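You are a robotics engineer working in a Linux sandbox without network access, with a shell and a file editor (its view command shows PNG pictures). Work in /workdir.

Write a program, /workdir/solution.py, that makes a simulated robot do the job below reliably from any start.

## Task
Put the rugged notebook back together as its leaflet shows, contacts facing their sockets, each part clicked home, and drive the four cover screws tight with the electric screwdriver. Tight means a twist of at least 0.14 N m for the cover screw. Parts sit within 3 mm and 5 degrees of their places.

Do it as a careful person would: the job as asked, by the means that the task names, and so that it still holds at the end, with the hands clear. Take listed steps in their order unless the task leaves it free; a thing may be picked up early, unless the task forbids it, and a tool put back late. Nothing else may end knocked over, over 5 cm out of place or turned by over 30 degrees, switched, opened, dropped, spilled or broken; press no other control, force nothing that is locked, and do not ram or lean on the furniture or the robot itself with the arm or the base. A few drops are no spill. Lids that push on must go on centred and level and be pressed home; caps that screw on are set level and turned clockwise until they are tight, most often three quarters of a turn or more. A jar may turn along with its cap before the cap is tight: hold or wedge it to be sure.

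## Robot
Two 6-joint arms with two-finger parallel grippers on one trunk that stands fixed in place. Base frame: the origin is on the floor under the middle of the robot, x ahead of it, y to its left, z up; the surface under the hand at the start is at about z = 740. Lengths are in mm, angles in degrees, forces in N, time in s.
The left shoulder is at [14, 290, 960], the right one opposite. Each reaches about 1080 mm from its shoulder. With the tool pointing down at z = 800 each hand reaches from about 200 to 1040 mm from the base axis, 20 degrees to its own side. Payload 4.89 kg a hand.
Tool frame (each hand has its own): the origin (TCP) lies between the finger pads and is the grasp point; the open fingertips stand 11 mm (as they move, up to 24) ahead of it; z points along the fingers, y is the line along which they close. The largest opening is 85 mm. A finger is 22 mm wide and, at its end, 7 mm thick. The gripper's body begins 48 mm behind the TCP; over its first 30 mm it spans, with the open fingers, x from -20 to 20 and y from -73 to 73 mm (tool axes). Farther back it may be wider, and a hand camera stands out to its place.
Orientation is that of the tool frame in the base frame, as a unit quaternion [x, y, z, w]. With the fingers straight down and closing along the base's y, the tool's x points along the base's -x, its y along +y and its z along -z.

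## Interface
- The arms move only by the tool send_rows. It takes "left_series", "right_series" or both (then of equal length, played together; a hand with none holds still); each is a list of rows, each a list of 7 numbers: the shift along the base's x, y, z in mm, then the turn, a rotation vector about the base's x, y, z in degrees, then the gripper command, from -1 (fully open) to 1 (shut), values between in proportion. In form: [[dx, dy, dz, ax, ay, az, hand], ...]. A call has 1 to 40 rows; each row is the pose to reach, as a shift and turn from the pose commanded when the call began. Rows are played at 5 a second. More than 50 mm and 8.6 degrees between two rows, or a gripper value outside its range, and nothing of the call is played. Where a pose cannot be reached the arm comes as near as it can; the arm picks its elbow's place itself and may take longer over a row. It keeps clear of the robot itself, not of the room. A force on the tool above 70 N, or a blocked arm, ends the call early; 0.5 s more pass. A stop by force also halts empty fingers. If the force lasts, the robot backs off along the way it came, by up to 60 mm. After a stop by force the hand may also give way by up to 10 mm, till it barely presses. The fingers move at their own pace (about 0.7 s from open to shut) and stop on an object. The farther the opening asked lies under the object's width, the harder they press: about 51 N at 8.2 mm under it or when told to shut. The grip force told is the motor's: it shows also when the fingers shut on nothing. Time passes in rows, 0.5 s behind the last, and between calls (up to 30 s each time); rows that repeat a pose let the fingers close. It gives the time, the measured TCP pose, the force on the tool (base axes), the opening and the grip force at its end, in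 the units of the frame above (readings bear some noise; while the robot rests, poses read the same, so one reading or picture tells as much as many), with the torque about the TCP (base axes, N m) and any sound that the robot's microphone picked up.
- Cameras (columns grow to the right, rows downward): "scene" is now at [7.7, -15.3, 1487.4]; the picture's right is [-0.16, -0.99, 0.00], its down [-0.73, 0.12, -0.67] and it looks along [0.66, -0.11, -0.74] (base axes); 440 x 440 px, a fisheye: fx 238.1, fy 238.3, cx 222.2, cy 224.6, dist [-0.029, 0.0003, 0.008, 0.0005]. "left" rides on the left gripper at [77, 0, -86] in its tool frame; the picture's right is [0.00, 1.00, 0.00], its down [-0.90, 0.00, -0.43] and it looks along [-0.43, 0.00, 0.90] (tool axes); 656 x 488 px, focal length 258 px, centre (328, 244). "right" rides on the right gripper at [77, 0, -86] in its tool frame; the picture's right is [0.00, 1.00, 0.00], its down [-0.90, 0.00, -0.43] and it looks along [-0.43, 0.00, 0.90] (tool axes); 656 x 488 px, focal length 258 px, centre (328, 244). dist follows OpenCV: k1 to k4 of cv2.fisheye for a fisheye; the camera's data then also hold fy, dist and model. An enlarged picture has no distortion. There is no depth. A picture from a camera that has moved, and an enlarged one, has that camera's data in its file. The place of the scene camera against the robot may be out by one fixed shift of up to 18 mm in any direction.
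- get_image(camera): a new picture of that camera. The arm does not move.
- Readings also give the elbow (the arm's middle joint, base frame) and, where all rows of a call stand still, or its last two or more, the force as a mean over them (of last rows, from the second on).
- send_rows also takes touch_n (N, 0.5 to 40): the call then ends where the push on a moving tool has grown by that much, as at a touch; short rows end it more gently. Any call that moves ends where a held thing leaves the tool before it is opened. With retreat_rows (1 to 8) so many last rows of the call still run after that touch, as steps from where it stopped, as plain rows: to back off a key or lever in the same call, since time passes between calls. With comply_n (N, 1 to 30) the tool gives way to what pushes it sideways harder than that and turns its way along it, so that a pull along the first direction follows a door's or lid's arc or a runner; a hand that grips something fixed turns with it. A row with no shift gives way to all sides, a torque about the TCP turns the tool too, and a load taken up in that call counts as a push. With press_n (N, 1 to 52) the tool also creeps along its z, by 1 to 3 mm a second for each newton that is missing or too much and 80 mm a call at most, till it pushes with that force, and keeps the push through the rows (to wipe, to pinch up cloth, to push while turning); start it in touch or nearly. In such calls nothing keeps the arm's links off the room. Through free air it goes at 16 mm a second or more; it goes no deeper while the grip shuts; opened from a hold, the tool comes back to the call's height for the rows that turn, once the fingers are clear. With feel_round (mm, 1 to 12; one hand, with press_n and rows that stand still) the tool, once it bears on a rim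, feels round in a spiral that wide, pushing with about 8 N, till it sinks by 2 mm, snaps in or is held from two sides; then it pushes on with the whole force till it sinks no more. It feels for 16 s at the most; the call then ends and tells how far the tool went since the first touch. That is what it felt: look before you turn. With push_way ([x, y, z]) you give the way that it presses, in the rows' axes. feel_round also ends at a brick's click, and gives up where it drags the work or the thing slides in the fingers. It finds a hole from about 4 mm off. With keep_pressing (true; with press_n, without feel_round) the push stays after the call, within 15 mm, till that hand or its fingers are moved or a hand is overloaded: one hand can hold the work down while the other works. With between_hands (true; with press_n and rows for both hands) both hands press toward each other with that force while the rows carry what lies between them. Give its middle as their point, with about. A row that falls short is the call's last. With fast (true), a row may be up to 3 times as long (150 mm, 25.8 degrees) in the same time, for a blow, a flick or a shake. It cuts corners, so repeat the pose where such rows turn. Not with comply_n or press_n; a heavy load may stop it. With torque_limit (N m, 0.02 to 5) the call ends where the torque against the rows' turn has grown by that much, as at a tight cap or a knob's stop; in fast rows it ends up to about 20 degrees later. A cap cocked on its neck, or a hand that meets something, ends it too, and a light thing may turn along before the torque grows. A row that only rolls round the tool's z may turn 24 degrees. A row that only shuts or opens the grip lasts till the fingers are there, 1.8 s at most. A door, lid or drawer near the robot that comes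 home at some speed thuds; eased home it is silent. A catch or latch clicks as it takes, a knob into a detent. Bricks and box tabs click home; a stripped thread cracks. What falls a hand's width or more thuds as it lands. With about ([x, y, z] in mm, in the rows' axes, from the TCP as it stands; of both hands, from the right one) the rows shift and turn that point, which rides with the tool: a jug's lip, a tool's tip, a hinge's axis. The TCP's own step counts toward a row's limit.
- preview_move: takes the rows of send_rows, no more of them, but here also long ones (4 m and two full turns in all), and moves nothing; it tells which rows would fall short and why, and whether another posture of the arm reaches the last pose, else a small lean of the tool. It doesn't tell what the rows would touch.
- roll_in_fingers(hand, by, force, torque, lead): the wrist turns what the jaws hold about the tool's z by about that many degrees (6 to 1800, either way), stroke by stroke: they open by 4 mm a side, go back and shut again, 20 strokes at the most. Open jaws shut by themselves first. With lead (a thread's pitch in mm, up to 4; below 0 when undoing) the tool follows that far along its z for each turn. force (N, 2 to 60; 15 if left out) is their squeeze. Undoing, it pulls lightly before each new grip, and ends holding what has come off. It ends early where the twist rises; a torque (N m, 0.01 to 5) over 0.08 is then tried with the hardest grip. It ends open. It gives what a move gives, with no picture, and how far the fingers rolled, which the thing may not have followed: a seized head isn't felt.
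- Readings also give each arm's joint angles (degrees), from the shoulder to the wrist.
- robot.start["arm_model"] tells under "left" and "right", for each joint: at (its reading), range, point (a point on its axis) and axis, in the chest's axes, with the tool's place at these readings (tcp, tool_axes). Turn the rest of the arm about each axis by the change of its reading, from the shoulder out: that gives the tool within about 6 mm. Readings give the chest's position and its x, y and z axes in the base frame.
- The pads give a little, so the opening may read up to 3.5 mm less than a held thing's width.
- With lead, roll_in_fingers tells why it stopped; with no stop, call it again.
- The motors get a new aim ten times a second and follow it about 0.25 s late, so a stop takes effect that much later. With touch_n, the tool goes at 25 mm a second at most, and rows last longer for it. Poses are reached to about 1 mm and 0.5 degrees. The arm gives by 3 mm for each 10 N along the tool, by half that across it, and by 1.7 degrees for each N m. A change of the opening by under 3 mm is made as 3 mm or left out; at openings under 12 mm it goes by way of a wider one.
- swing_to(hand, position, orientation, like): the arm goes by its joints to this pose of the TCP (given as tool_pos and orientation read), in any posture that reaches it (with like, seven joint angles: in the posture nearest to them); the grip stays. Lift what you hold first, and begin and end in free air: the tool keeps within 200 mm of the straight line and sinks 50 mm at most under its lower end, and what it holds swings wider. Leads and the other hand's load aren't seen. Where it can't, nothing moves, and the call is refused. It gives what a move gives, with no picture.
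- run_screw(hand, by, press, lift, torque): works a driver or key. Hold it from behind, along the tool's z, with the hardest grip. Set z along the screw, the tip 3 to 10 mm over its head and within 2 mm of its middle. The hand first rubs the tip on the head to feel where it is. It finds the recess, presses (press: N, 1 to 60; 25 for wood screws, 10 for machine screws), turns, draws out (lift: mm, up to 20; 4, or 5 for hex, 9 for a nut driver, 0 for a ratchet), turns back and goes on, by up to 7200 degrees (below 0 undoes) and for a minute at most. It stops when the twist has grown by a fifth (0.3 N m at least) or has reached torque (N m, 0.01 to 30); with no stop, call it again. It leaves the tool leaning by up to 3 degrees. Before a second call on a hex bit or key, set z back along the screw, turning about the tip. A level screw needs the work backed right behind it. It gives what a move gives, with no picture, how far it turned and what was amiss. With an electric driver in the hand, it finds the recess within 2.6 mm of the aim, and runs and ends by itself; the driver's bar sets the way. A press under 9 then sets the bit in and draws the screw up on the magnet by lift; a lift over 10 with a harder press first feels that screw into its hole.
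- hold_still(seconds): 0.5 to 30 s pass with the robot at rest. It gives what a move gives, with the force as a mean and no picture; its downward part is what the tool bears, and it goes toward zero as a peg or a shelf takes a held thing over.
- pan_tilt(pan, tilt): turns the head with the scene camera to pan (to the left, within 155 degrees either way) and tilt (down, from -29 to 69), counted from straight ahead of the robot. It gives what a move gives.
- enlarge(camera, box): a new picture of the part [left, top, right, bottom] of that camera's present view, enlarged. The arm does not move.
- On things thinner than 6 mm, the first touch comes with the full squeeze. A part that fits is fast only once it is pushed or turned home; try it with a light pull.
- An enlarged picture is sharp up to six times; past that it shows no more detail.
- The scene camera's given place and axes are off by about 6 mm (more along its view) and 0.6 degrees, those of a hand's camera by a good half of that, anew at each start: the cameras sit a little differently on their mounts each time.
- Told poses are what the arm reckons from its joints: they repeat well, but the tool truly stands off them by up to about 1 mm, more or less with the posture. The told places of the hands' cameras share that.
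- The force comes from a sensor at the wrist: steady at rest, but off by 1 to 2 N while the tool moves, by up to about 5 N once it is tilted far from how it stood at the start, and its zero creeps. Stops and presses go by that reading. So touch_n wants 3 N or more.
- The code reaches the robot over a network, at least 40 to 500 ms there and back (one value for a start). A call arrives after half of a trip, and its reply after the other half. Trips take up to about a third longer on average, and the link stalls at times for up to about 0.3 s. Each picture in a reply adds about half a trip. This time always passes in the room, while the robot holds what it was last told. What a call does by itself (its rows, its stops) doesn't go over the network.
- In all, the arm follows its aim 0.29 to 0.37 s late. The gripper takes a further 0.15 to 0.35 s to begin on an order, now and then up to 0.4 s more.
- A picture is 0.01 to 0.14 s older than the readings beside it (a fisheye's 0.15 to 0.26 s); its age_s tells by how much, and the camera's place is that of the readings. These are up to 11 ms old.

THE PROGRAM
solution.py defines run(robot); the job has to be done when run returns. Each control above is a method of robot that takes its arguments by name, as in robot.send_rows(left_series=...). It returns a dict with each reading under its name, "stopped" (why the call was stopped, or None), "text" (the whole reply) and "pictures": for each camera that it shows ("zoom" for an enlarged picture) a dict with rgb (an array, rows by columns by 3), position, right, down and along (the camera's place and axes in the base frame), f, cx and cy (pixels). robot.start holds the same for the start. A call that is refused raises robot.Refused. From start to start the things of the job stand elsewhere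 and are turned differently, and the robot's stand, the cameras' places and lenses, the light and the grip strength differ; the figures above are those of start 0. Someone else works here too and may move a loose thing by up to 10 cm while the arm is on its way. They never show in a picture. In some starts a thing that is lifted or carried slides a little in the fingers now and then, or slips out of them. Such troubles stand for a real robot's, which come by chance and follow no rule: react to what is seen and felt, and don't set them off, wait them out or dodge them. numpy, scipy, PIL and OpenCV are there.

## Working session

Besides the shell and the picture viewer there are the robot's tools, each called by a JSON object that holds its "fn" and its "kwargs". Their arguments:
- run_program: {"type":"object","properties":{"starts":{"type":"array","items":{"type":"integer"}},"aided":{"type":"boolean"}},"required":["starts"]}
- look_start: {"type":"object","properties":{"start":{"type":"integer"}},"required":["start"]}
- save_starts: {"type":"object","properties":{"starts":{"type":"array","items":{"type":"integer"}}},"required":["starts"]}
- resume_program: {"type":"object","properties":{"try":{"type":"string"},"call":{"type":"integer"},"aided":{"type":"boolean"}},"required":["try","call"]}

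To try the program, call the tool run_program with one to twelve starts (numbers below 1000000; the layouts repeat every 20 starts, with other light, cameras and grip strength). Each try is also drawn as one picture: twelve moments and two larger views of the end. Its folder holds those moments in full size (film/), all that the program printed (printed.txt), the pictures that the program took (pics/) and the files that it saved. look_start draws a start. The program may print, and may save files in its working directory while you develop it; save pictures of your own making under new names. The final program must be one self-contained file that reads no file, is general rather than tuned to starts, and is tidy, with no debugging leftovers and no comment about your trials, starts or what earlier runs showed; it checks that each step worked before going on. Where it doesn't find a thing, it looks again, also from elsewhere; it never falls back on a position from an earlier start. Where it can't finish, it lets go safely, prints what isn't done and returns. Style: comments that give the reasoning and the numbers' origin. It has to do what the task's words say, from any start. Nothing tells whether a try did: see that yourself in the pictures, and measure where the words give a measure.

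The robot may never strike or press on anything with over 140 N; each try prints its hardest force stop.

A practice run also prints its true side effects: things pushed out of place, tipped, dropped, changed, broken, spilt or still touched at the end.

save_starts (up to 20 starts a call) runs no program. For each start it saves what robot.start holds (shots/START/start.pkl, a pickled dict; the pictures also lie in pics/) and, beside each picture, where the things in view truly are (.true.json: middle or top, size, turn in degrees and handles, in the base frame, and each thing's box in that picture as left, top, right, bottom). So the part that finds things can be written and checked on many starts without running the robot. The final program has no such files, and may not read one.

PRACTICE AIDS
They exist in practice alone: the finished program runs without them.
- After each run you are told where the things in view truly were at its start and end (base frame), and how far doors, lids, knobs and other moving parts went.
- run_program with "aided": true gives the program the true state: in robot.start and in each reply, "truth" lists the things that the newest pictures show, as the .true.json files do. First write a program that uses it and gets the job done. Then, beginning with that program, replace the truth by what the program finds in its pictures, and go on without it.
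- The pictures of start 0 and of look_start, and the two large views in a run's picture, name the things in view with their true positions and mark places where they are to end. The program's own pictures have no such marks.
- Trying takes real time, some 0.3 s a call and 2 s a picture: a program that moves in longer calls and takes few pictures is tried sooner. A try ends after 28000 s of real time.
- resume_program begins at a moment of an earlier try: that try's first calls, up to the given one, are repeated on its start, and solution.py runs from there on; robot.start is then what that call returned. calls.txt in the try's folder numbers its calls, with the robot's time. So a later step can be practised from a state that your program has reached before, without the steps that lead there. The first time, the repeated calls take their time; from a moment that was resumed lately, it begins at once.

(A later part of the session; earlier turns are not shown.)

{"fn": "run_program", "kwargs": {"starts": [5], "aided": true}}

```text
start 5: the program ran to its end; ended at 2 s after 4 calls; force stops 0; side effects: none; picture: runs/003_start5/film.png
truly, at the start (base frame, mm): short memory module middle [799.0, 294.0, 756.0], turned -104.0 degrees; tabbed hard disk middle [806.0, 483.0, 749.0], turned -121.0 degrees; flat battery pack middle [525.0, 382.0, 748.0], turned -99.0 degrees; modular optical drive middle [653.0, 370.0, 771.0], turned -177.0 degrees; vented base cover middle [564.0, -231.0, 747.0], turned 177.0 degrees; cover screw middle [896.0, -105.0, 752.0], turned -90.0 degrees; cover screw middle [896.0, -135.0, 752.0], turned -90.0 degrees; foam block middle [653.0, 372.0, 749.0], turned -87.0 degrees; foam rib middle [799.0, 294.0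, 747.0], turned -104.0 degrees; rugged notebook middle [640.0, 80.0, 765.0], turned -90.0 degrees; electric cross screwdriver middle [836.0, 46.0, 899.0], turned -82.0 degrees; way bar (green end pushed in: it drives in; red: o middle [831.0, 45.0, 848.0], slid to 5.0 (shut -5.0, open 5.0); leaflet middle [982.0, 358.0, 873.0], turned -92.0 degrees; heat sink middle [730.0, 605.0, 760.0], turned -90.0 degrees; cooler fan middle [590.0, 605.0, 748.0], turned -90.0 degrees; electric cross screwdriver shaft middle [836.0, 46.0, 795.0], turned to 0.0 degrees (shut 0.0, open 360.0)
truly, at the end (base frame, mm): short memory module middle [799.0, 294.0, 756.0], turned -104.0 degrees; tabbed hard disk middle [806.0, 483.0, 749.0], turned -121.0 degrees; flat battery pack middle [525.0, 382.0, 748.0], turned -99.0 degrees; modular optical drive middle [653.0, 370.0, 771.0], turned -177.0 degrees; vented base cover middle [564.0, -231.0, 747.0], turned 177.0 degrees; cover screw middle [896.0, -45.0, 752.0], turned -90.0 degrees; cover screw middle [896.0, -75.0, 752.0], turned -90.0 degrees; cover screw middle [896.0, -105.0, 752.0], turned -90.0 degrees; cover screw middle [896.0, -135.0, 752.0], turned -90.0 degrees; leaflet middle [982.0, 358.0, 873.0], turned -92.0 degrees; foam rib middle [799.0, 294.0, 747.0], turned -104.0 degrees; electric cross screwdriver middle [836.0, 46.0, 899.0], turned -82.0 degrees; foam block middle [653.0, 372.0, 749.0], turned -87.0 degrees; way bar (green end pushed in: it drives in; red: o middle [831.0, 45.0, 848.0], slid to 5.0 (shut -5.0, open 5.0); heat sink middle [730.0, 605.0, 760.0], turned -90.0 degrees; electric cross screwdriver shaft middle [836.0, 46.0, 795.0], turned to 0.0 degrees (shut 0.0, open 360.0)
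truly, parts that move: way bar (green end pushed in: it drives in; red: o slides from -5 (shut) to 5 (open) mm: 5 at the start, 5 to 5 on the way, 5 at the end; electric cross screwdriver shaft turns from 0 (shut) to 360 (open) degrees: 0 at the start, 0 to 0 on the way, 0 at the end
/workdir/runs/003_start5 ['.link', 'solution.py', 'printed.txt', 'pics'] True
['Refused', 'start']
dict_keys(['stopped', 'text', 't', 'left_tool_pos', 'left_orientation', 'left_wrist_force', 'left_torque', 'left_width', 'left_grip_force', 'left_joint angles', 'left_elbow', 'right_tool_pos', 'right_orientation', 'right_wrist_force', 'right_torque', 'right_width', 'right_grip_force', 'right_joint angles', 'right_elbow', 'chest position', 'chest axes', 'head pan, tilt', 'truth', 'pictures', 'arm_model'])
t: 1.7
left_tool_pos: [800.0, 358.1, 1080.6]
left_orientation: [0.0, 0.966, -0.002, 0.258]
left_wrist_force: [-0.4, 0.4, 0.8]
left_torque: [-0.05, -0.05, 0.0]
left_width: 85.3
left_grip_force: 0.1
left_joint angles: [-6.8, 20.2, 0.0, 87.3, 137.2, 86.3, -5.9]
left_elbow: [207.1, 430.9, 1359.1]
right_tool_pos: [630.3, -191.9, 1080.3]
right_orientation: [0.001, 1.0, 0.0, 0.0]
right_wrist_force: [0.3, -0.2, -0.2]
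right_torque: [0.03, 0.05, -0.01]
right_width: 85.3
right_grip_force: 0.0
right_joint angles: [9.2, 15.1, 0.0, 82.0, 97.1, 90.0, 9.3]
right_elbow: [168.2, -395.0, 1370.1]
left joints allow a turn about the tool's z of: [170.0, -180.0]
chest position: [-0.1, 0.0, 960.2]
chest axes: [[1.0, 0.0, 0.0], [0.0, 1.0, 0.0], [0.0, 0.0, 1.0]]
head pan, tilt: [-2.3, 57.5]
dict_keys(['stopped', 'text', 't', 'left_tool_pos', 'left_orientation', 'left_wrist_force', 'left_torque', 'left_width', 'left_grip_force', 'left_joint angles', 'left_elbow', 'right_tool_pos', 'right_orientation', 'right_wrist_force', 'right_torque', 'right_width', 'right_grip_force', 'right_joint angles', 'right_elbow', "left joints allow a turn about the tool's z of", 'chest position', 'chest axes', 'head pan, tilt', 'truth', 'pictures']) dict_keys([])
taken
1.44 times; it has an f, cx and cy of its own {'position': array([ 690.7,  358.8, 1116.2]), 'right': array([ 0.0017,  1.    , -0.0044]), 'down': array([0.5652, 0.0027, 0.8249]), 'along': array([ 0.8249, -0.0038, -0.5652]), 'f': 370.4, 'cx': 328.0, 'cy': 278.4, 'age_s': 0.052, 'rgb': (488, 656, 3)}
1.80 times; it has an f, cx and cy of its own {'position': array([  -3.7,   -3.2, 1472.5]), 'right': array([-0.0401, -0.9992,  0.    ]), 'down': array([-0.8423,  0.0338, -0.538 ]), 'along': array([ 0.5376, -0.0216, -0.8429]), 'f': 429.1, 'cx': 276.3, 'cy': 281.9, 'age_s': 0.207, 'rgb': (440, 440, 3)}
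```

```bash
cd /workdir; ls -R runs/003_start5; cat runs/003_start5/calls.txt
```

```text
runs/003_start5:
calls.txt
film
film.png
pics
printed.txt
solution.py

runs/003_start5/film:
00_0s.png
01_0s.png
02_0s.png
03_0s.png
04_0s.png
05_0s.png
06_2s.png
07_2s.png
08_2s.png
09_2s.png
10_2s.png
11_2s.png

runs/003_start5/pics:
000_left.json
000_left.png
000_right.json
000_right.png
000_scene.json
000_scene.png
002_left.json
002_left.png
003_zoom.json
003_zoom.png
004_zoom.json
004_zoom.png
1 1.7 s send_rows
2 1.8 s get_image
3 2.0 s enlarge
4 2.2 s enlarge
```

View /workdir/runs/003_start5/film.png

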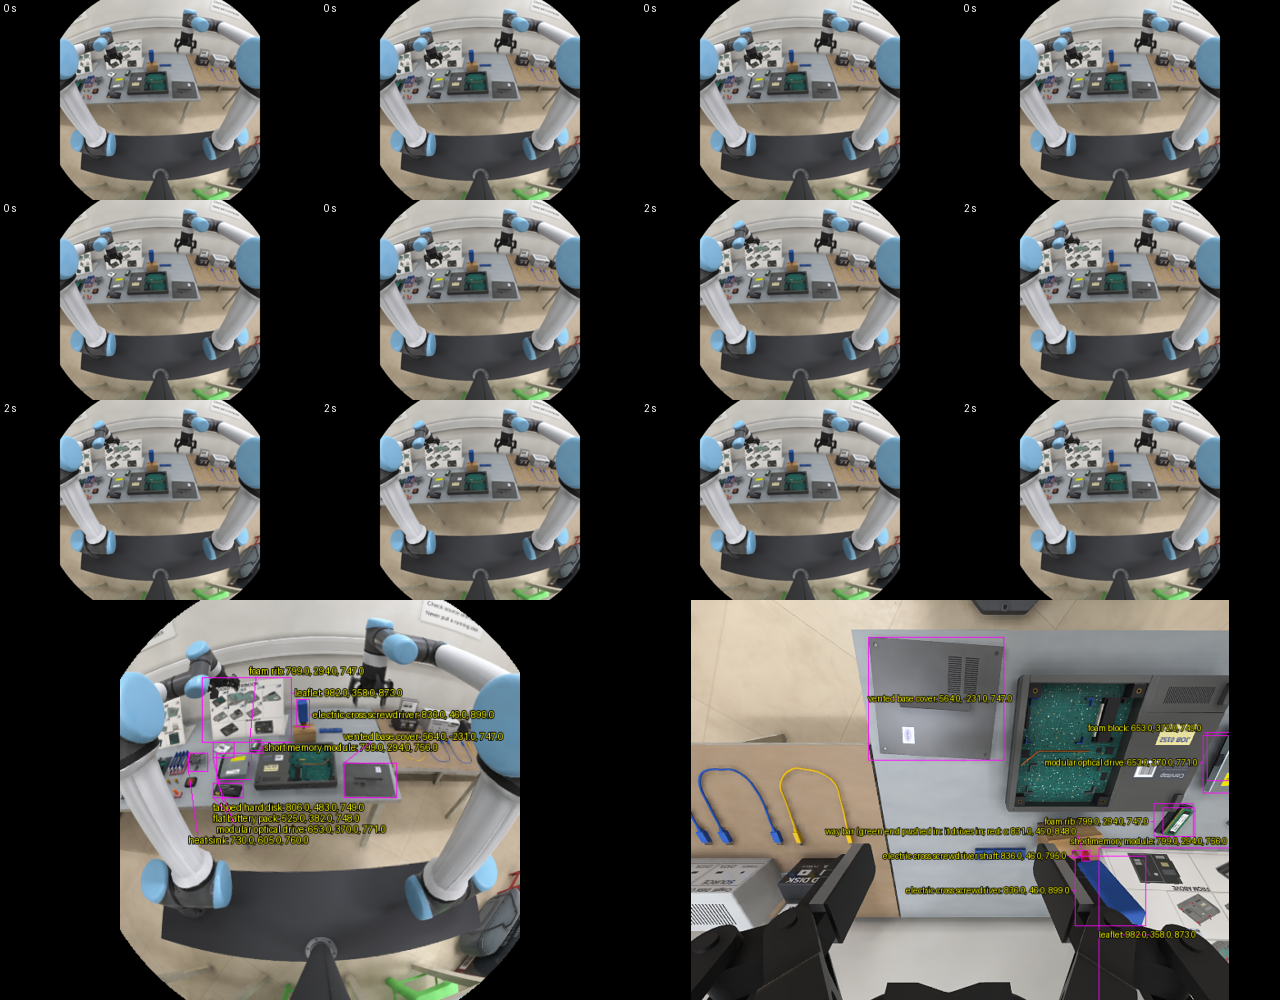

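View /workdir/runs/003_start5/pics/002_left.png

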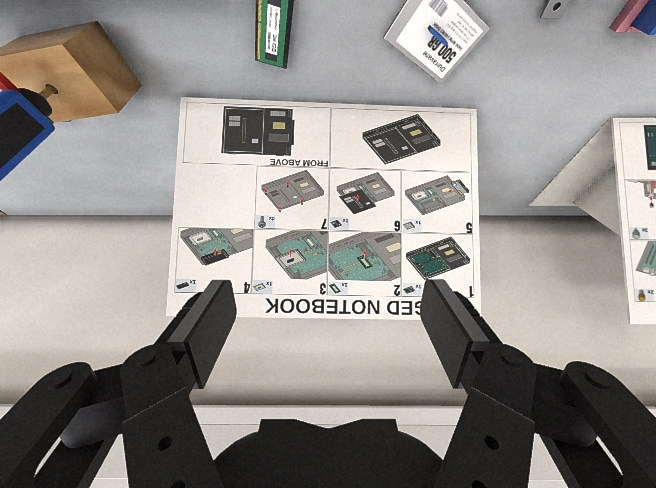

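```bash
cd /workdir; cat > solution.py <<'E'
import numpy as np, os, pickle
from scipy.spatial.transform import Rotation as Rot
def run(robot):
    st=robot.start
    def go(hand,p,R,g=-1):
        nonlocal st
        p0=np.array(st[hand+'_tool_pos']);R0=Rot.from_quat(st[hand+'_orientation'])
        d=np.array(p)-p0; rv=(R*R0.inv()).as_rotvec(degrees=True)
        n=int(max(np.linalg.norm(d)/40,np.linalg.norm(rv)/7))+1
        rows=[list(d*k/n)+list(rv*k/n)+[g] for k in range(1,n+1)]
        st=robot.send_rows(**{hand+'_series':rows})
    D=Rot.from_quat([0,1,0,0])
    for cx,cy in [(438,262),(365,262),(290,262),(215,258),(438,198),(365,198),(292,196),(402,138),(258,132)]:
        r=robot.enlarge(camera='left',box=[cx-54,cy-40,cx+54,cy+40]);print(r['text'])
E
```

```text
(no output)
```

{"fn": "resume_program", "kwargs": {"try": "runs/003_start5", "call": 1}}

```text
start 5: the program ran to its end; ended at 3 s after 9 calls; force stops 0; side effects: none; picture: runs/004_start5/film.png
truly, at the start (base frame, mm): short memory module middle [799.0, 294.0, 756.0], turned -104.0 degrees; tabbed hard disk middle [806.0, 483.0, 749.0], turned -121.0 degrees; flat battery pack middle [525.0, 382.0, 748.0], turned -99.0 degrees; modular optical drive middle [653.0, 370.0, 771.0], turned -177.0 degrees; vented base cover middle [564.0, -231.0, 747.0], turned 177.0 degrees; cover screw middle [896.0, -105.0, 752.0], turned -90.0 degrees; cover screw middle [896.0, -135.0, 752.0], turned -90.0 degrees; foam block middle [653.0, 372.0, 749.0], turned -87.0 degrees; foam rib middle [799.0, 294.0, 747.0], turned -104.0 degrees; rugged notebook middle [640.0, 80.0, 765.0], turned -90.0 degrees; electric cross screwdriver middle [836.0, 46.0, 899.0], turned -82.0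 degrees; way bar (green end pushed in: it drives in; red: o middle [831.0, 45.0, 848.0], slid to 5.0 (shut -5.0, open 5.0); leaflet middle [982.0, 358.0, 873.0], turned -92.0 degrees; heat sink middle [730.0, 605.0, 760.0], turned -90.0 degrees; cooler fan middle [590.0, 605.0, 748.0], turned -90.0 degrees; electric cross screwdriver shaft middle [836.0, 46.0, 795.0], turned to 0.0 degrees (shut 0.0, open 360.0)
truly, at the end (base frame, mm): short memory module middle [799.0, 294.0, 756.0], turned -104.0 degrees; tabbed hard disk middle [806.0, 483.0, 749.0], turned -121.0 degrees; flat battery pack middle [525.0, 382.0, 748.0], turned -99.0 degrees; modular optical drive middle [653.0, 370.0, 771.0], turned -177.0 degrees; vented base cover middle [564.0, -231.0, 747.0], turned 177.0 degrees; cover screw middle [896.0, -105.0, 752.0], turned -90.0 degrees; cover screw middle [896.0, -135.0, 752.0], turned -90.0 degrees; leaflet middle [982.0, 358.0, 873.0], turned -92.0 degrees; foam rib middle [799.0, 294.0, 747.0], turned -104.0 degrees; electric cross screwdriver middle [836.0, 46.0, 899.0], turned -82.0 degrees; foam block middle [653.0, 372.0, 749.0], turned -87.0 degrees; way bar (green end pushed in: it drives in; red: o middle [831.0, 45.0, 848.0], slid to 5.0 (shut -5.0, open 5.0); heat sink middle [730.0, 605.0, 760.0], turned -90.0 degrees; electric cross screwdriver shaft middle [836.0, 46.0, 795.0], turned to 0.0 degrees (shut 0.0, open 360.0); rugged notebook middle [640.0, 80.0, 765.0], turned -90.0 degrees; tool block middle [837.0, 46.0, 775.0], turned -82.0 degrees
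truly, parts that move: way bar (green end pushed in: it drives in; red: o slides from -5 (shut) to 5 (open) mm: 5 at the start, 5 to 5 on the way, 5 at the end; electric cross screwdriver shaft turns from 0 (shut) to 360 (open) degrees: 0 at the start, 0 to 0 on the way, 0 at the end
6.07 times; it has an f, cx and cy of its own
6.07 times; it has an f, cx and cy of its own
6.07 times; it has an f, cx and cy of its own
6.07 times; it has an f, cx and cy of its own
6.07 times; it has an f, cx and cy of its own
6.07 times; it has an f, cx and cy of its own
6.07 times; it has an f, cx and cy of its own
6.07 times; it has an f, cx and cy of its own
6.07 times; it has an f, cx and cy of its own
```

```bash
cd /workdir; ls runs/004_start5/pics; mkdir -p dev; cat > dev/mont.py <<'E'
import sys,cv2,numpy as np
def mont(ims,cols,out=None):
    h=max(i.shape[0] for i in ims);w=max(i.shape[1] for i in ims)
    rows=(len(ims)+cols-1)//cols
    M=np.zeros((rows*h,cols*w,3),np.uint8)
    for k,i in enumerate(ims):
        if i.ndim==2: i=cv2.cvtColor(i,cv2.COLOR_GRAY2BGR)
        M[k//cols*h:k//cols*h+i.shape[0],k%cols*w:k%cols*w+i.shape[1]]=i
    if out: cv2.imwrite(out,M)
    return M
if __name__=='__main__':
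    out,cols,rot=sys.argv[1],int(sys.argv[2]),int(sys.argv[3])
    ims=[cv2.imread(f) for f in sys.argv[4:]]
    if rot: ims=[i[::-1,::-1].copy() for i in ims]
    for i,f in zip(ims,sys.argv[4:]): cv2.putText(i,f.split('/')[-1][:-4],(3,14),0,0.5,(0,255,255),1)
    mont(ims,cols,out)
E
f=(runs/004_start5/pics/*zoom.png); python3 dev/mont.py /tmp/a.png 2 1 ${f[@]:0:4}; python3 dev/mont.py /tmp/b.png 3 1 ${f[@]:4:5}
```

```text
002_zoom.json
002_zoom.png
003_zoom.json
003_zoom.png
004_zoom.json
004_zoom.png
005_zoom.json
005_zoom.png
006_zoom.json
006_zoom.png
007_zoom.json
007_zoom.png
008_zoom.json
008_zoom.png
009_zoom.json
009_zoom.png
010_zoom.json
010_zoom.png
```

View /tmp/a.png

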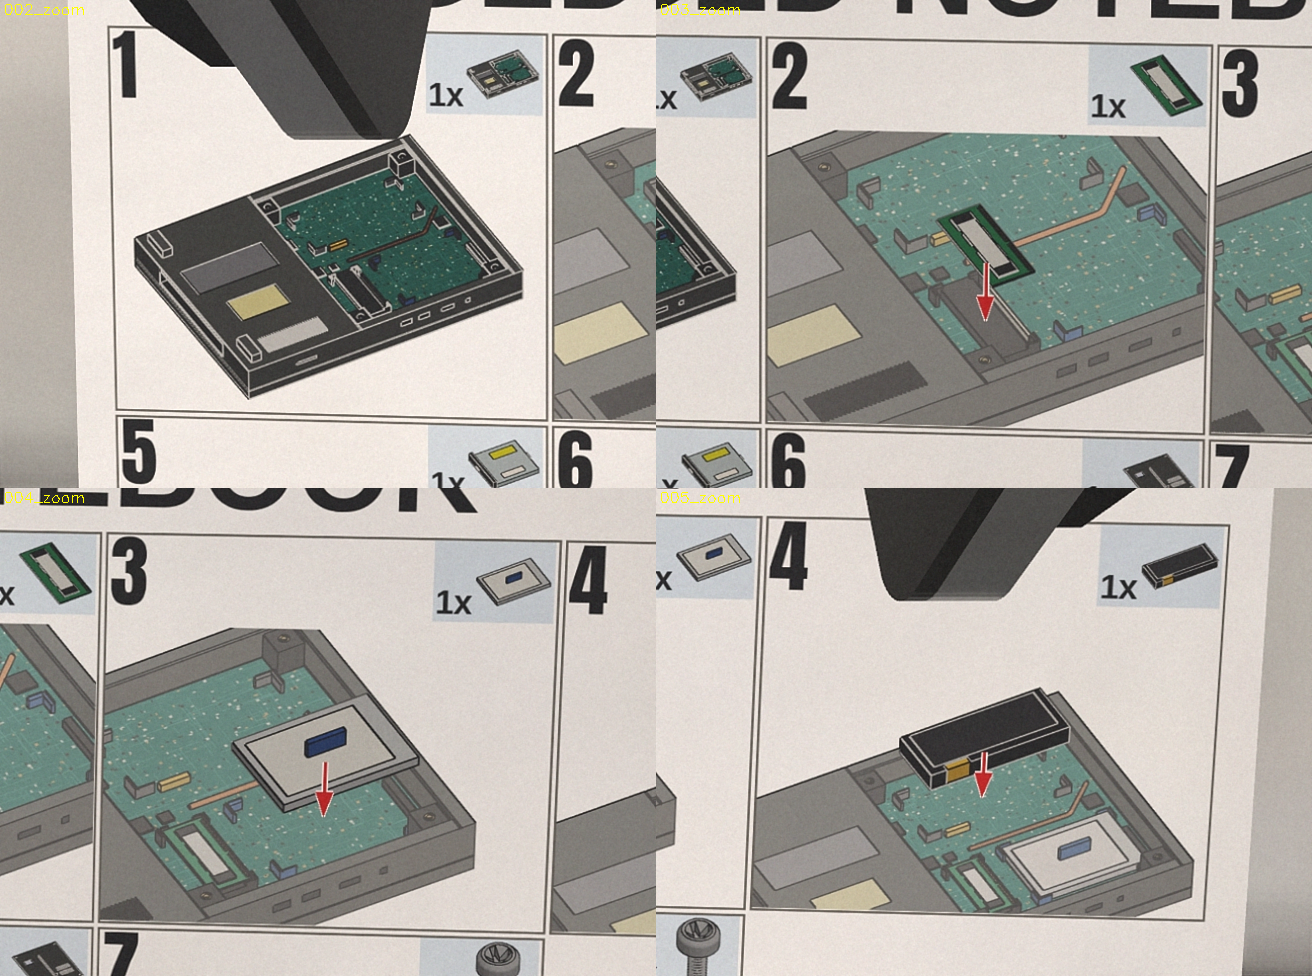

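View /tmp/b.png

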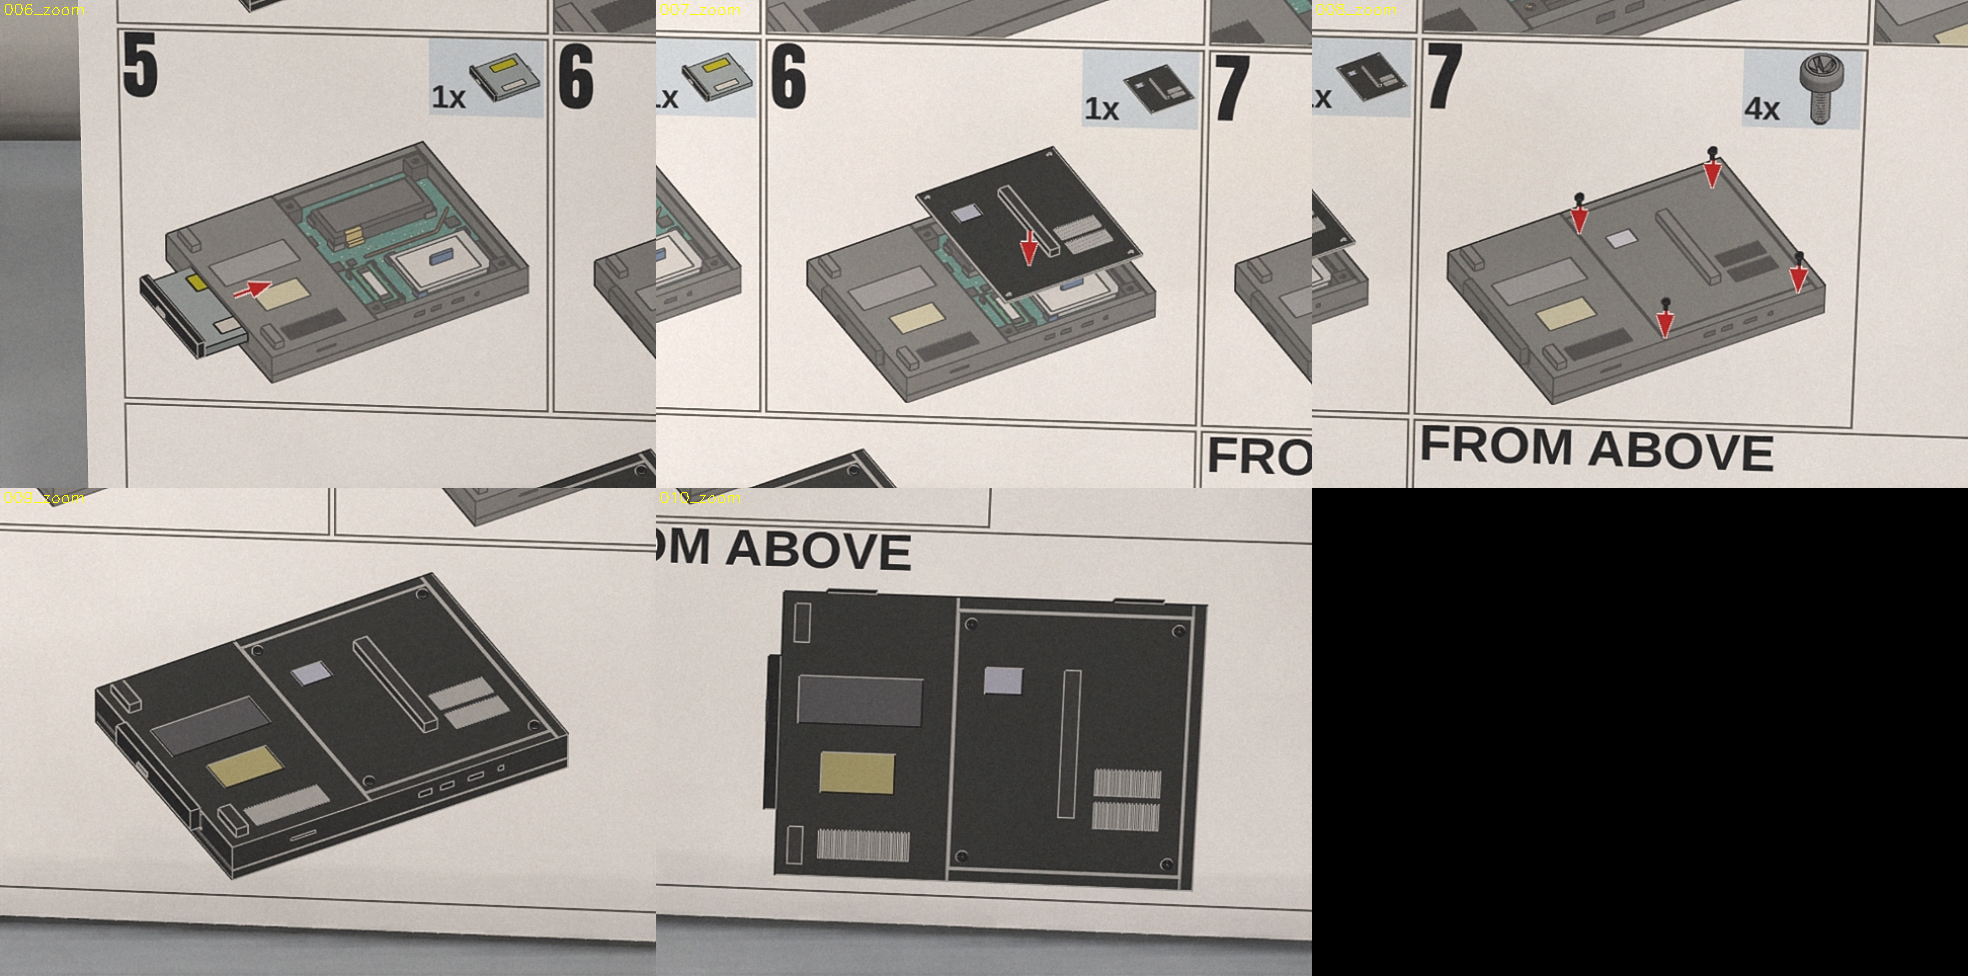

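```bash
cd /workdir; cat > /tmp/m.py <<'E'
import pickle,cv2,sys
sys.path.insert(0,'dev')
from mont import mont
for name,rng in (('a',range(0,6)),('b',range(6,12)),('c',range(12,20))):
    ims=[]
    for s in rng:
        st=pickle.load(open(f'shots/{s}/start.pkl','rb'))
        for c in ('left','right'):
            i=st['pictures'][c]['rgb'][::-1,::-1,::-1][90:].copy(); cv2.putText(i,str(s),(3,20),0,0.7,(0,255,255),2)
            ims.append(cv2.resize(i,None,fx=0.75,fy=0.75,interpolation=cv2.INTER_AREA))
    mont(ims,4,f'/tmp/{name}.png')
E
python3 /tmp/m.py
```

```text
(no output)
```

View /tmp/a.png

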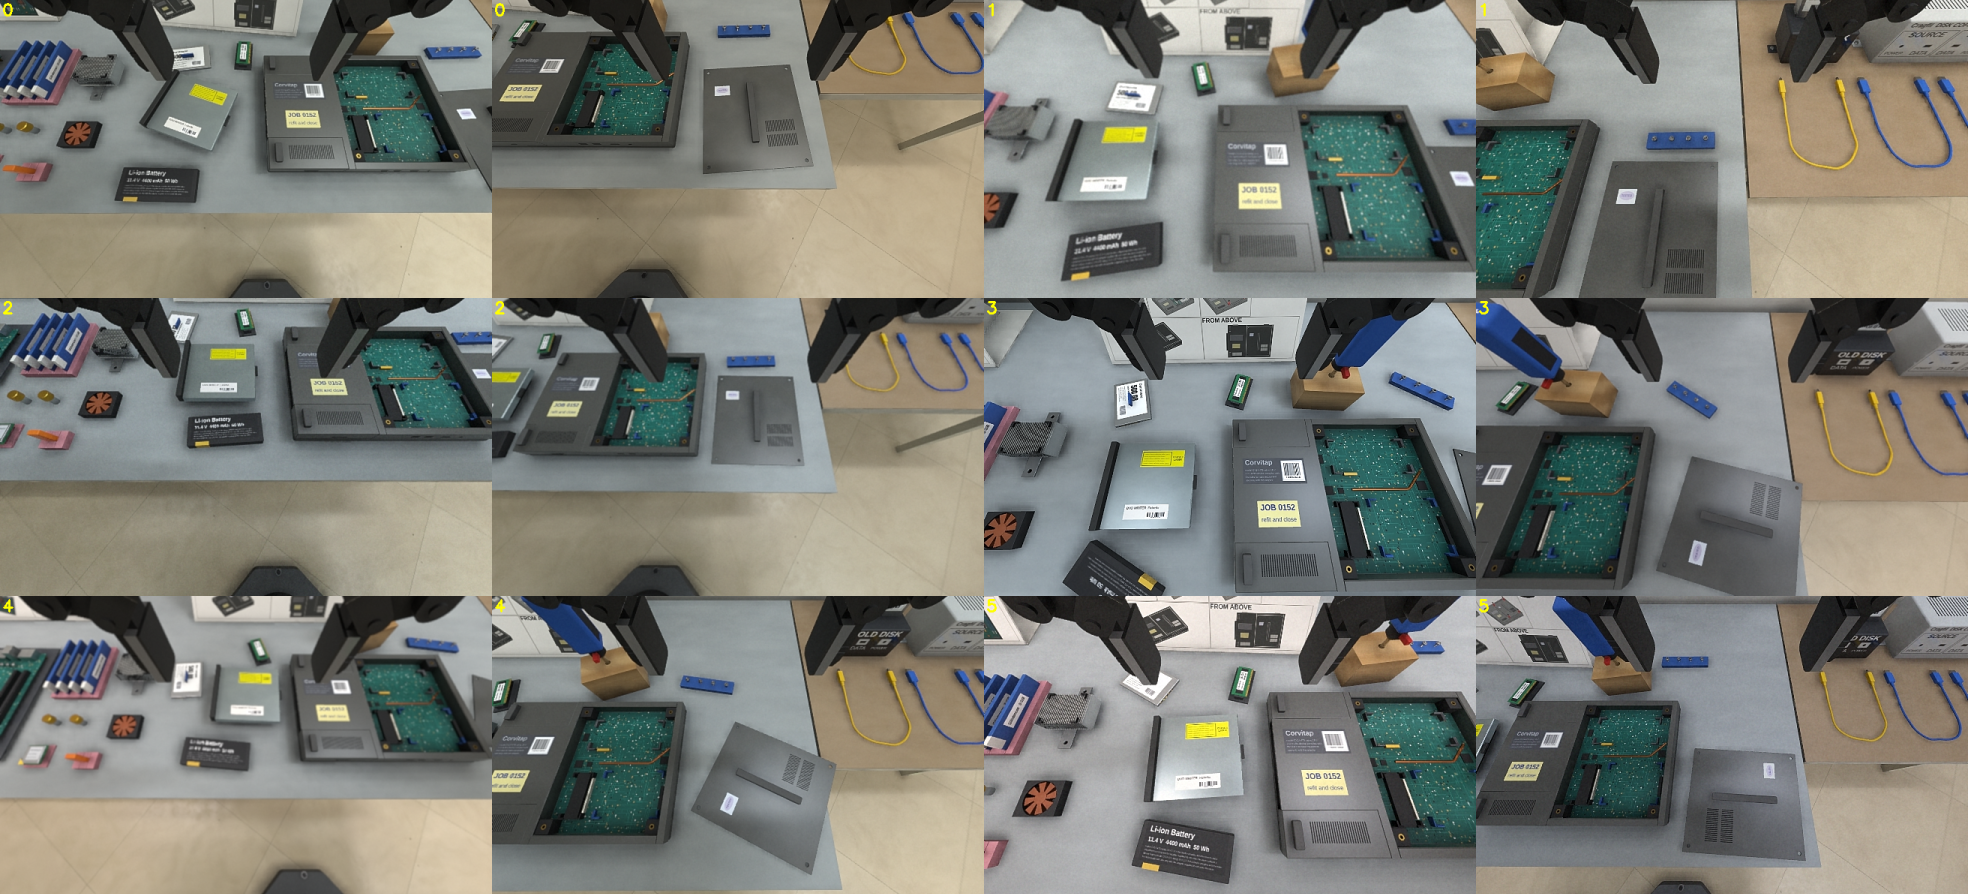

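View /tmp/c.png

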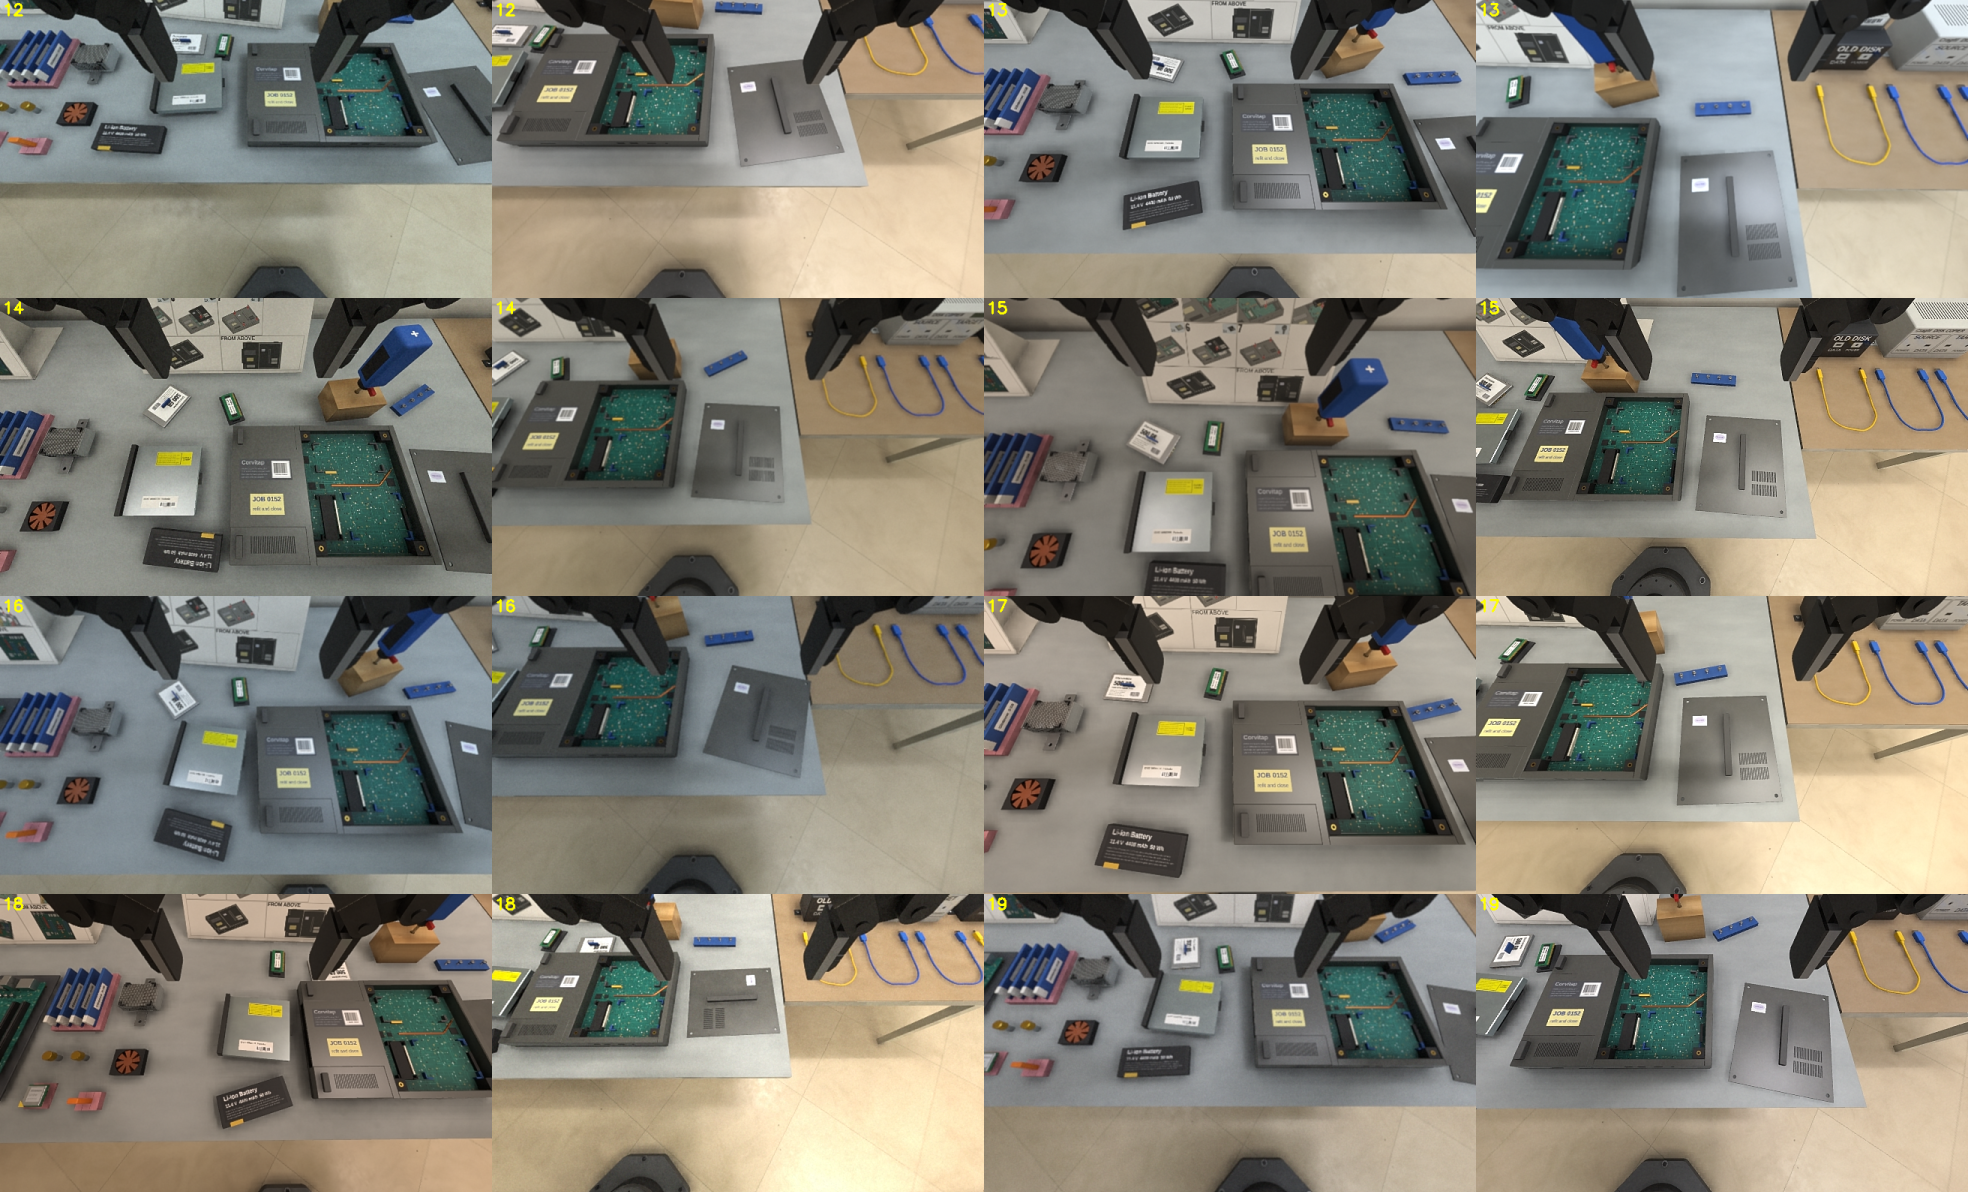

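```bash
cd /workdir; cat > dev/lib.py <<'E'
import numpy as np, pickle, cv2
from scipy.spatial.transform import Rotation as Rot
DOWN=Rot.from_quat([0,1,0,0])
CAM=np.array([77.,0,-86])
def Rz(a): return Rot.from_euler('z',a,degrees=True)
def Ry(a): return Rot.from_euler('y',a,degrees=True)
def Rx(a): return Rot.from_euler('x',a,degrees=True)
class B:
    def __init__(s,robot):
        s.r=robot; s.st=robot.start; s.g={h:min(1,max(-1,1-2*s.st[h+'_width']/85)) if s.st[h+'_grip_force']<5 else 1 for h in('left','right')}; s.n=0; s.log=[]
    def p(s,h): return np.array(s.st[h+'_tool_pos'])
    def R(s,h): return Rot.from_quat(s.st[h+'_orientation'])
    def show(s,h,tag=''):
        st=s.st
        extra=[l for l in st['text'].split('\n') if not l.startswith(('left_','right_','chest','head','t:')) and 'joints allow' not in l]
        print(tag,'t',st['t'],h,st[h+'_tool_pos'],np.round((s.R(h)*DOWN.inv()).as_rotvec(degrees=True),1),'F',st[h+'_wrist_force'],'T',st[h+'_torque'],'w',st[h+'_width'],'g',st[h+'_grip_force'],'|',st['stopped'],extra)
    def go(s,h,p=None,R=None,w=None,v=40,va=7,hold=0,tag='',**kw):
        p0=s.p(h);R0=s.R(h)
        d=np.zeros(3) if p is None else np.array(p)-p0; rv=np.zeros(3) if R is None else (R*R0.inv()).as_rotvec(degrees=True)
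        if w is not None: s.g[h]=1-2*w/85
        n=int(max(np.linalg.norm(d)/v,np.linalg.norm(rv)/va))+1
        rows=[list(d*k/n)+list(rv*k/n)+[s.g[h]] for k in range(1,n+1)]
        rows+= [rows[-1]]*hold
        s.st=s.r.send_rows(**{h+'_series':rows},**kw); s.show(h,tag); return s.st
    def rel(s,h,d=(0,0,0),rv=(0,0,0),n=1,w=None,hold=0,tag='',**kw):
        if w is not None: s.g[h]=1-2*w/85
        rows=[list(np.array(d,float)*k/n)+list(np.array(rv,float)*k/n)+[s.g[h]] for k in range(1,n+1)]
        rows+= [rows[-1]]*hold
        s.st=s.r.send_rows(**{h+'_series':rows},**kw); s.show(h,tag); return s.st
    def call(s,name,h,tag='',**kw):
        s.st=getattr(s.r,name)(**kw); s.show(h,tag); return s.st
    def camat(s,h,c,R,**kw):
        return s.go(h,np.array(c)-R.apply(CAM),R,**kw)
    def pic(s,h):
        r=s.r.get_image(camera=h); s.last=r['pictures'][h]; return s.last
    def zoom(s,h,P,k,cam=None):
        R=s.R(h); c=s.p(h)+R.apply(CAM); d=R.inv().apply(np.array(P)-c)
        z=d@[-.429,0,.903]; u=328+258*d[1]/z; v=244+258*(d@[-.903,0,-.429])/z
        w,hh=328/k,244/k
        u=np.clip(u,w,656-w);v=np.clip(v,hh,488-hh)
        r=s.r.enlarge(camera=h,box=[int(round(x)) for x in (u-w,v-hh,u+w,v+hh)]); return r['pictures']['zoom']
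E
cat > solution.py <<'E'
import sys; sys.path.insert(0,'/workdir/dev')
from lib import *
def run(robot):
    b=B(robot); h='left'
    N=np.array([490,-70,0.])
    b.go('right',[500,-450,1050],DOWN)
    V=Ry(25.4)*DOWN
    b.camat(h,N+[0,-60,1020],V,hold=2); b.pic(h)
    b.zoom(h,N+[0,-60,770],1.8)
    for dx in(-60,60):
        for dy in (-10,-110): b.zoom(h,N+[dx,dy,765],3.5)
    b.camat(h,N+[-170,-60,970],Ry(-5)*DOWN,hold=2); b.zoom(h,N+[0,-60,770],1.8)
    b.zoom(h,N+[-60,0,765],4);b.zoom(h,N+[-60,-120,765],4);b.zoom(h,N+[60,0,765],4);b.zoom(h,N+[60,-120,765],4)
    b.camat(h,N+[0,150,970],Rz(-90)*Ry(-5)*DOWN,hold=2); b.zoom(h,N+[0,-60,770],1.8)
    b.zoom(h,N+[-60,0,765],4);b.zoom(h,N+[-60,-120,765],4);b.zoom(h,N+[60,0,765],4);b.zoom(h,N+[60,-120,765],4)
    b.camat(h,N+[0,380,950],Rz(-90)*Ry(-15)*DOWN,hold=2); b.pic(h); b.zoom(h,N+[0,170,765],3)
    for P,k in (([691,83,756],5),([667,307,749],4),([371,268,748],3),([505,232,771],2.2)):
        P=np.array(P)
        b.camat(h,P+[0,0,230],V,hold=2); b.zoom(h,P,k)
        b.camat(h,P+[-200,0,190],Ry(-10)*DOWN,hold=2); b.zoom(h,P,k*1.2)
E
```

```text
(no output)
```

{"fn": "run_program", "kwargs": {"starts": [3], "aided": true}}

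```text
start 3: the program ran to its end; ended at 37 s after 39 calls; force stops 0; side effects: none; picture: runs/005_start3/film.png
truly, at the start (base frame, mm): short memory module middle [691.0, 83.0, 756.0], turned -108.0 degrees; tabbed hard disk middle [667.0, 307.0, 749.0], turned -165.0 degrees; flat battery pack middle [371.0, 268.0, 748.0], turned 63.0 degrees; modular optical drive middle [505.0, 232.0, 771.0], turned 180.0 degrees; vented base cover middle [448.0, -401.0, 747.0], turned -13.0 degrees; cover screw middle [716.0, -270.0, 752.0], turned -124.0 degrees; cover screw middle [699.0, -295.0, 752.0], turned -124.0 degrees; cover screw middle [682.0, -320.0, 752.0], turned -124.0 degrees; cover screw middle [665.0, -345.0, 752.0], turned -124.0 degrees; electric cross screwdriver middle [682.0, -81.0, 899.0], turned -94.0 degrees; way bar (green end pushed in: it drives in; red: o middle [677.0, -81.0, 848.0], slid to 5.0 (shut -5.0, open 5.0); foam rib middle [691.0, 83.0, 747.0], turned -108.0 degrees; rugged notebook middle [490.0, -70.0, 765.0], turned -90.0 degrees; electric cross screwdriver shaft middle [682.0, -81.0, 795.0], turned to 0.0 degrees (shut 0.0, open 360.0); blue screw stand middle [690.0, -308.0, 745.0], turned -124.0 degrees; tool block middle [683.0, -81.0, 775.0], turned -94.0 degrees
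truly, at the end (base frame, mm): short memory module middle [691.0, 83.0, 756.0], turned -108.0 degrees; tabbed hard disk middle [667.0, 307.0, 749.0], turned -165.0 degrees; flat battery pack middle [371.0, 268.0, 748.0], turned 63.0 degrees; modular optical drive middle [505.0, 232.0, 771.0], turned 180.0 degrees; vented base cover middle [448.0, -401.0, 747.0], turned -13.0 degrees; stick holder middle [370.0, 510.0, 747.0], turned -90.0 degrees; rugged notebook middle [490.0, -70.0, 765.0], turned -90.0 degrees; foam rib middle [691.0, 83.0, 747.0], turned -108.0 degrees; yellow power lead middle [590.0, -655.0, 743.0]; blue screw stand middle [690.0, -308.0, 745.0], turned -124.0 degrees; yellow power plug middle [695.0, -595.0, 745.0], turned -90.0 degrees; processor middle [380.0, 610.0, 755.0], turned -90.0 degrees; processor rest middle [380.0, 610.0, 746.0], turned -90.0 degrees; way bar (green end pushed in: it drives in; red: o middle [677.0, -81.0, 848.0], slid to 5.0 (shut -5.0, open 5.0); electric cross screwdriver middle [682.0, -81.0, 899.0], turned -94.0 degrees; long memory module middle [580.0, 598.0, 765.0], turned -90.0 degrees
truly, parts that move: way bar (green end pushed in: it drives in; red: o slides from -5 (shut) to 5 (open) mm: 5 at the start, 5 to 5 on the way, 5 at the end; electric cross screwdriver shaft turns from 0 (shut) to 360 (open) degrees: 0 at the start, 0 to 0 on the way, 0 at the end
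 t 1.4 right [499.7, -449.9, 1049.8] [ 0.  -0.2  0.1] F [-0.4, 0.1, 0.1] T [-0.01, -0.02, -0.01] w 85.1 g 0.1 | None []
 t 3.9 left [522.4, -130.0, 909.1] [ 0.  25.4  0. ] F [-0.2, 1.0, -0.5] T [-0.12, 0.03, 0.05] w 85.1 g 0.1 | None []
 t 7.2 left [404.1, -129.7, 890.9] [-0.2 -4.9  0. ] F [0.5, -0.1, -0.2] T [0.02, 0.07, -0.01] w 85.1 g 0.0 | None []
 t 11.8 left [489.9, -4.2, 890.9] [ -4.1  -3.8 -89.9] F [0.3, -0.6, -0.6] T [0.05, 0.04, 0.01] w 85.1 g 0.0 | None []
 t 15.0 left [490.5, 213.0, 887.5] [-11.4 -12.  -89.4] F [0.3, -0.9, -0.7] T [0.08, 0.04, 0.02] w 85.1 g 0.0 | None []
 t 19.3 left [724.1, 83.7, 874.9] [ 0.  25.2  0.2] F [-0.1, -0.4, -1.1] T [0.05, 0.09, -0.02] w 85.1 g 0.0 | None []
 t 21.8 left [581.2, 82.7, 874.7] [  0.  -10.    0.1] F [0.6, -0.4, -0.5] T [0.05, 0.05, 0.0] w 85.1 g 0.1 | None []
 t 24.5 left [699.5, 307.0, 868.4] [-0.3 25.3  0. ] F [-0.5, 0.5, -0.7] T [-0.06, 0.0, 0.03] w 85.1 g 0.1 | None []
 t 27.0 left [558.4, 307.0, 867.8] [  0.2 -10.   -0.1] F [0.6, -0.2, 0.6] T [0.05, 0.1, -0.01] w 85.1 g 0.0 | None []
 t 29.6 left [403.2, 267.6, 867.5] [ 0.1 25.4  0. ] F [-0.2, 0.3, -0.9] T [-0.03, 0.06, 0.02] w 85.1 g 0.0 | None []
 t 31.7 left [266.7, 268.1, 866.6] [ 0.  -8.8  0. ] F [0.1, -0.8, -0.2] T [0.12, 0.0, 0.01] w 85.1 g 0.1 | None ["left hand out of reach, approached as far as the arm can: row 6 (row 6: the arm would meet the robot's body; short by 5.0 mm and 1.0 degrees)"]
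 t 34.4 left [537.6, 232.5, 889.7] [ 0.  25.4 -0.1] F [0.4, 0.4, -1.1] T [-0.05, 0.13, 0.01] w 85.1 g 0.0 | None []
 t 36.9 left [395.5, 232.0, 890.3] [ -0.1 -10.   -0.1] F [0.4, -0.3, -0.3] T [0.07, 0.03, 0.01] w 85.1 g 0.1 | None []
```

```bash
cd /workdir; ls runs/005_start3/pics/*.png | xargs -n1 basename | tr '\n' ' '; f=(runs/005_start3/pics/*zoom.png); python3 dev/mont.py /tmp/a.png 3 1 ${f[@]:0:6}; python3 dev/mont.py /tmp/b.png 3 1 ${f[@]:6:9};  python3 dev/mont.py /tmp/c.png 3 1 ${f[@]:15:9}
```

```text
000_left.png 000_right.png 000_scene.png 003_left.png 004_zoom.png 005_zoom.png 006_zoom.png 007_zoom.png 008_zoom.png 011_zoom.png 012_zoom.png 013_zoom.png 014_zoom.png 015_zoom.png 017_zoom.png 018_zoom.png 019_zoom.png 021_zoom.png 022_zoom.png 024_left.png 025_zoom.png 028_zoom.png 030_zoom.png 033_zoom.png 035_zoom.png 038_zoom.png 040_zoom.png 042_zoom.png 045_zoom.png 
```

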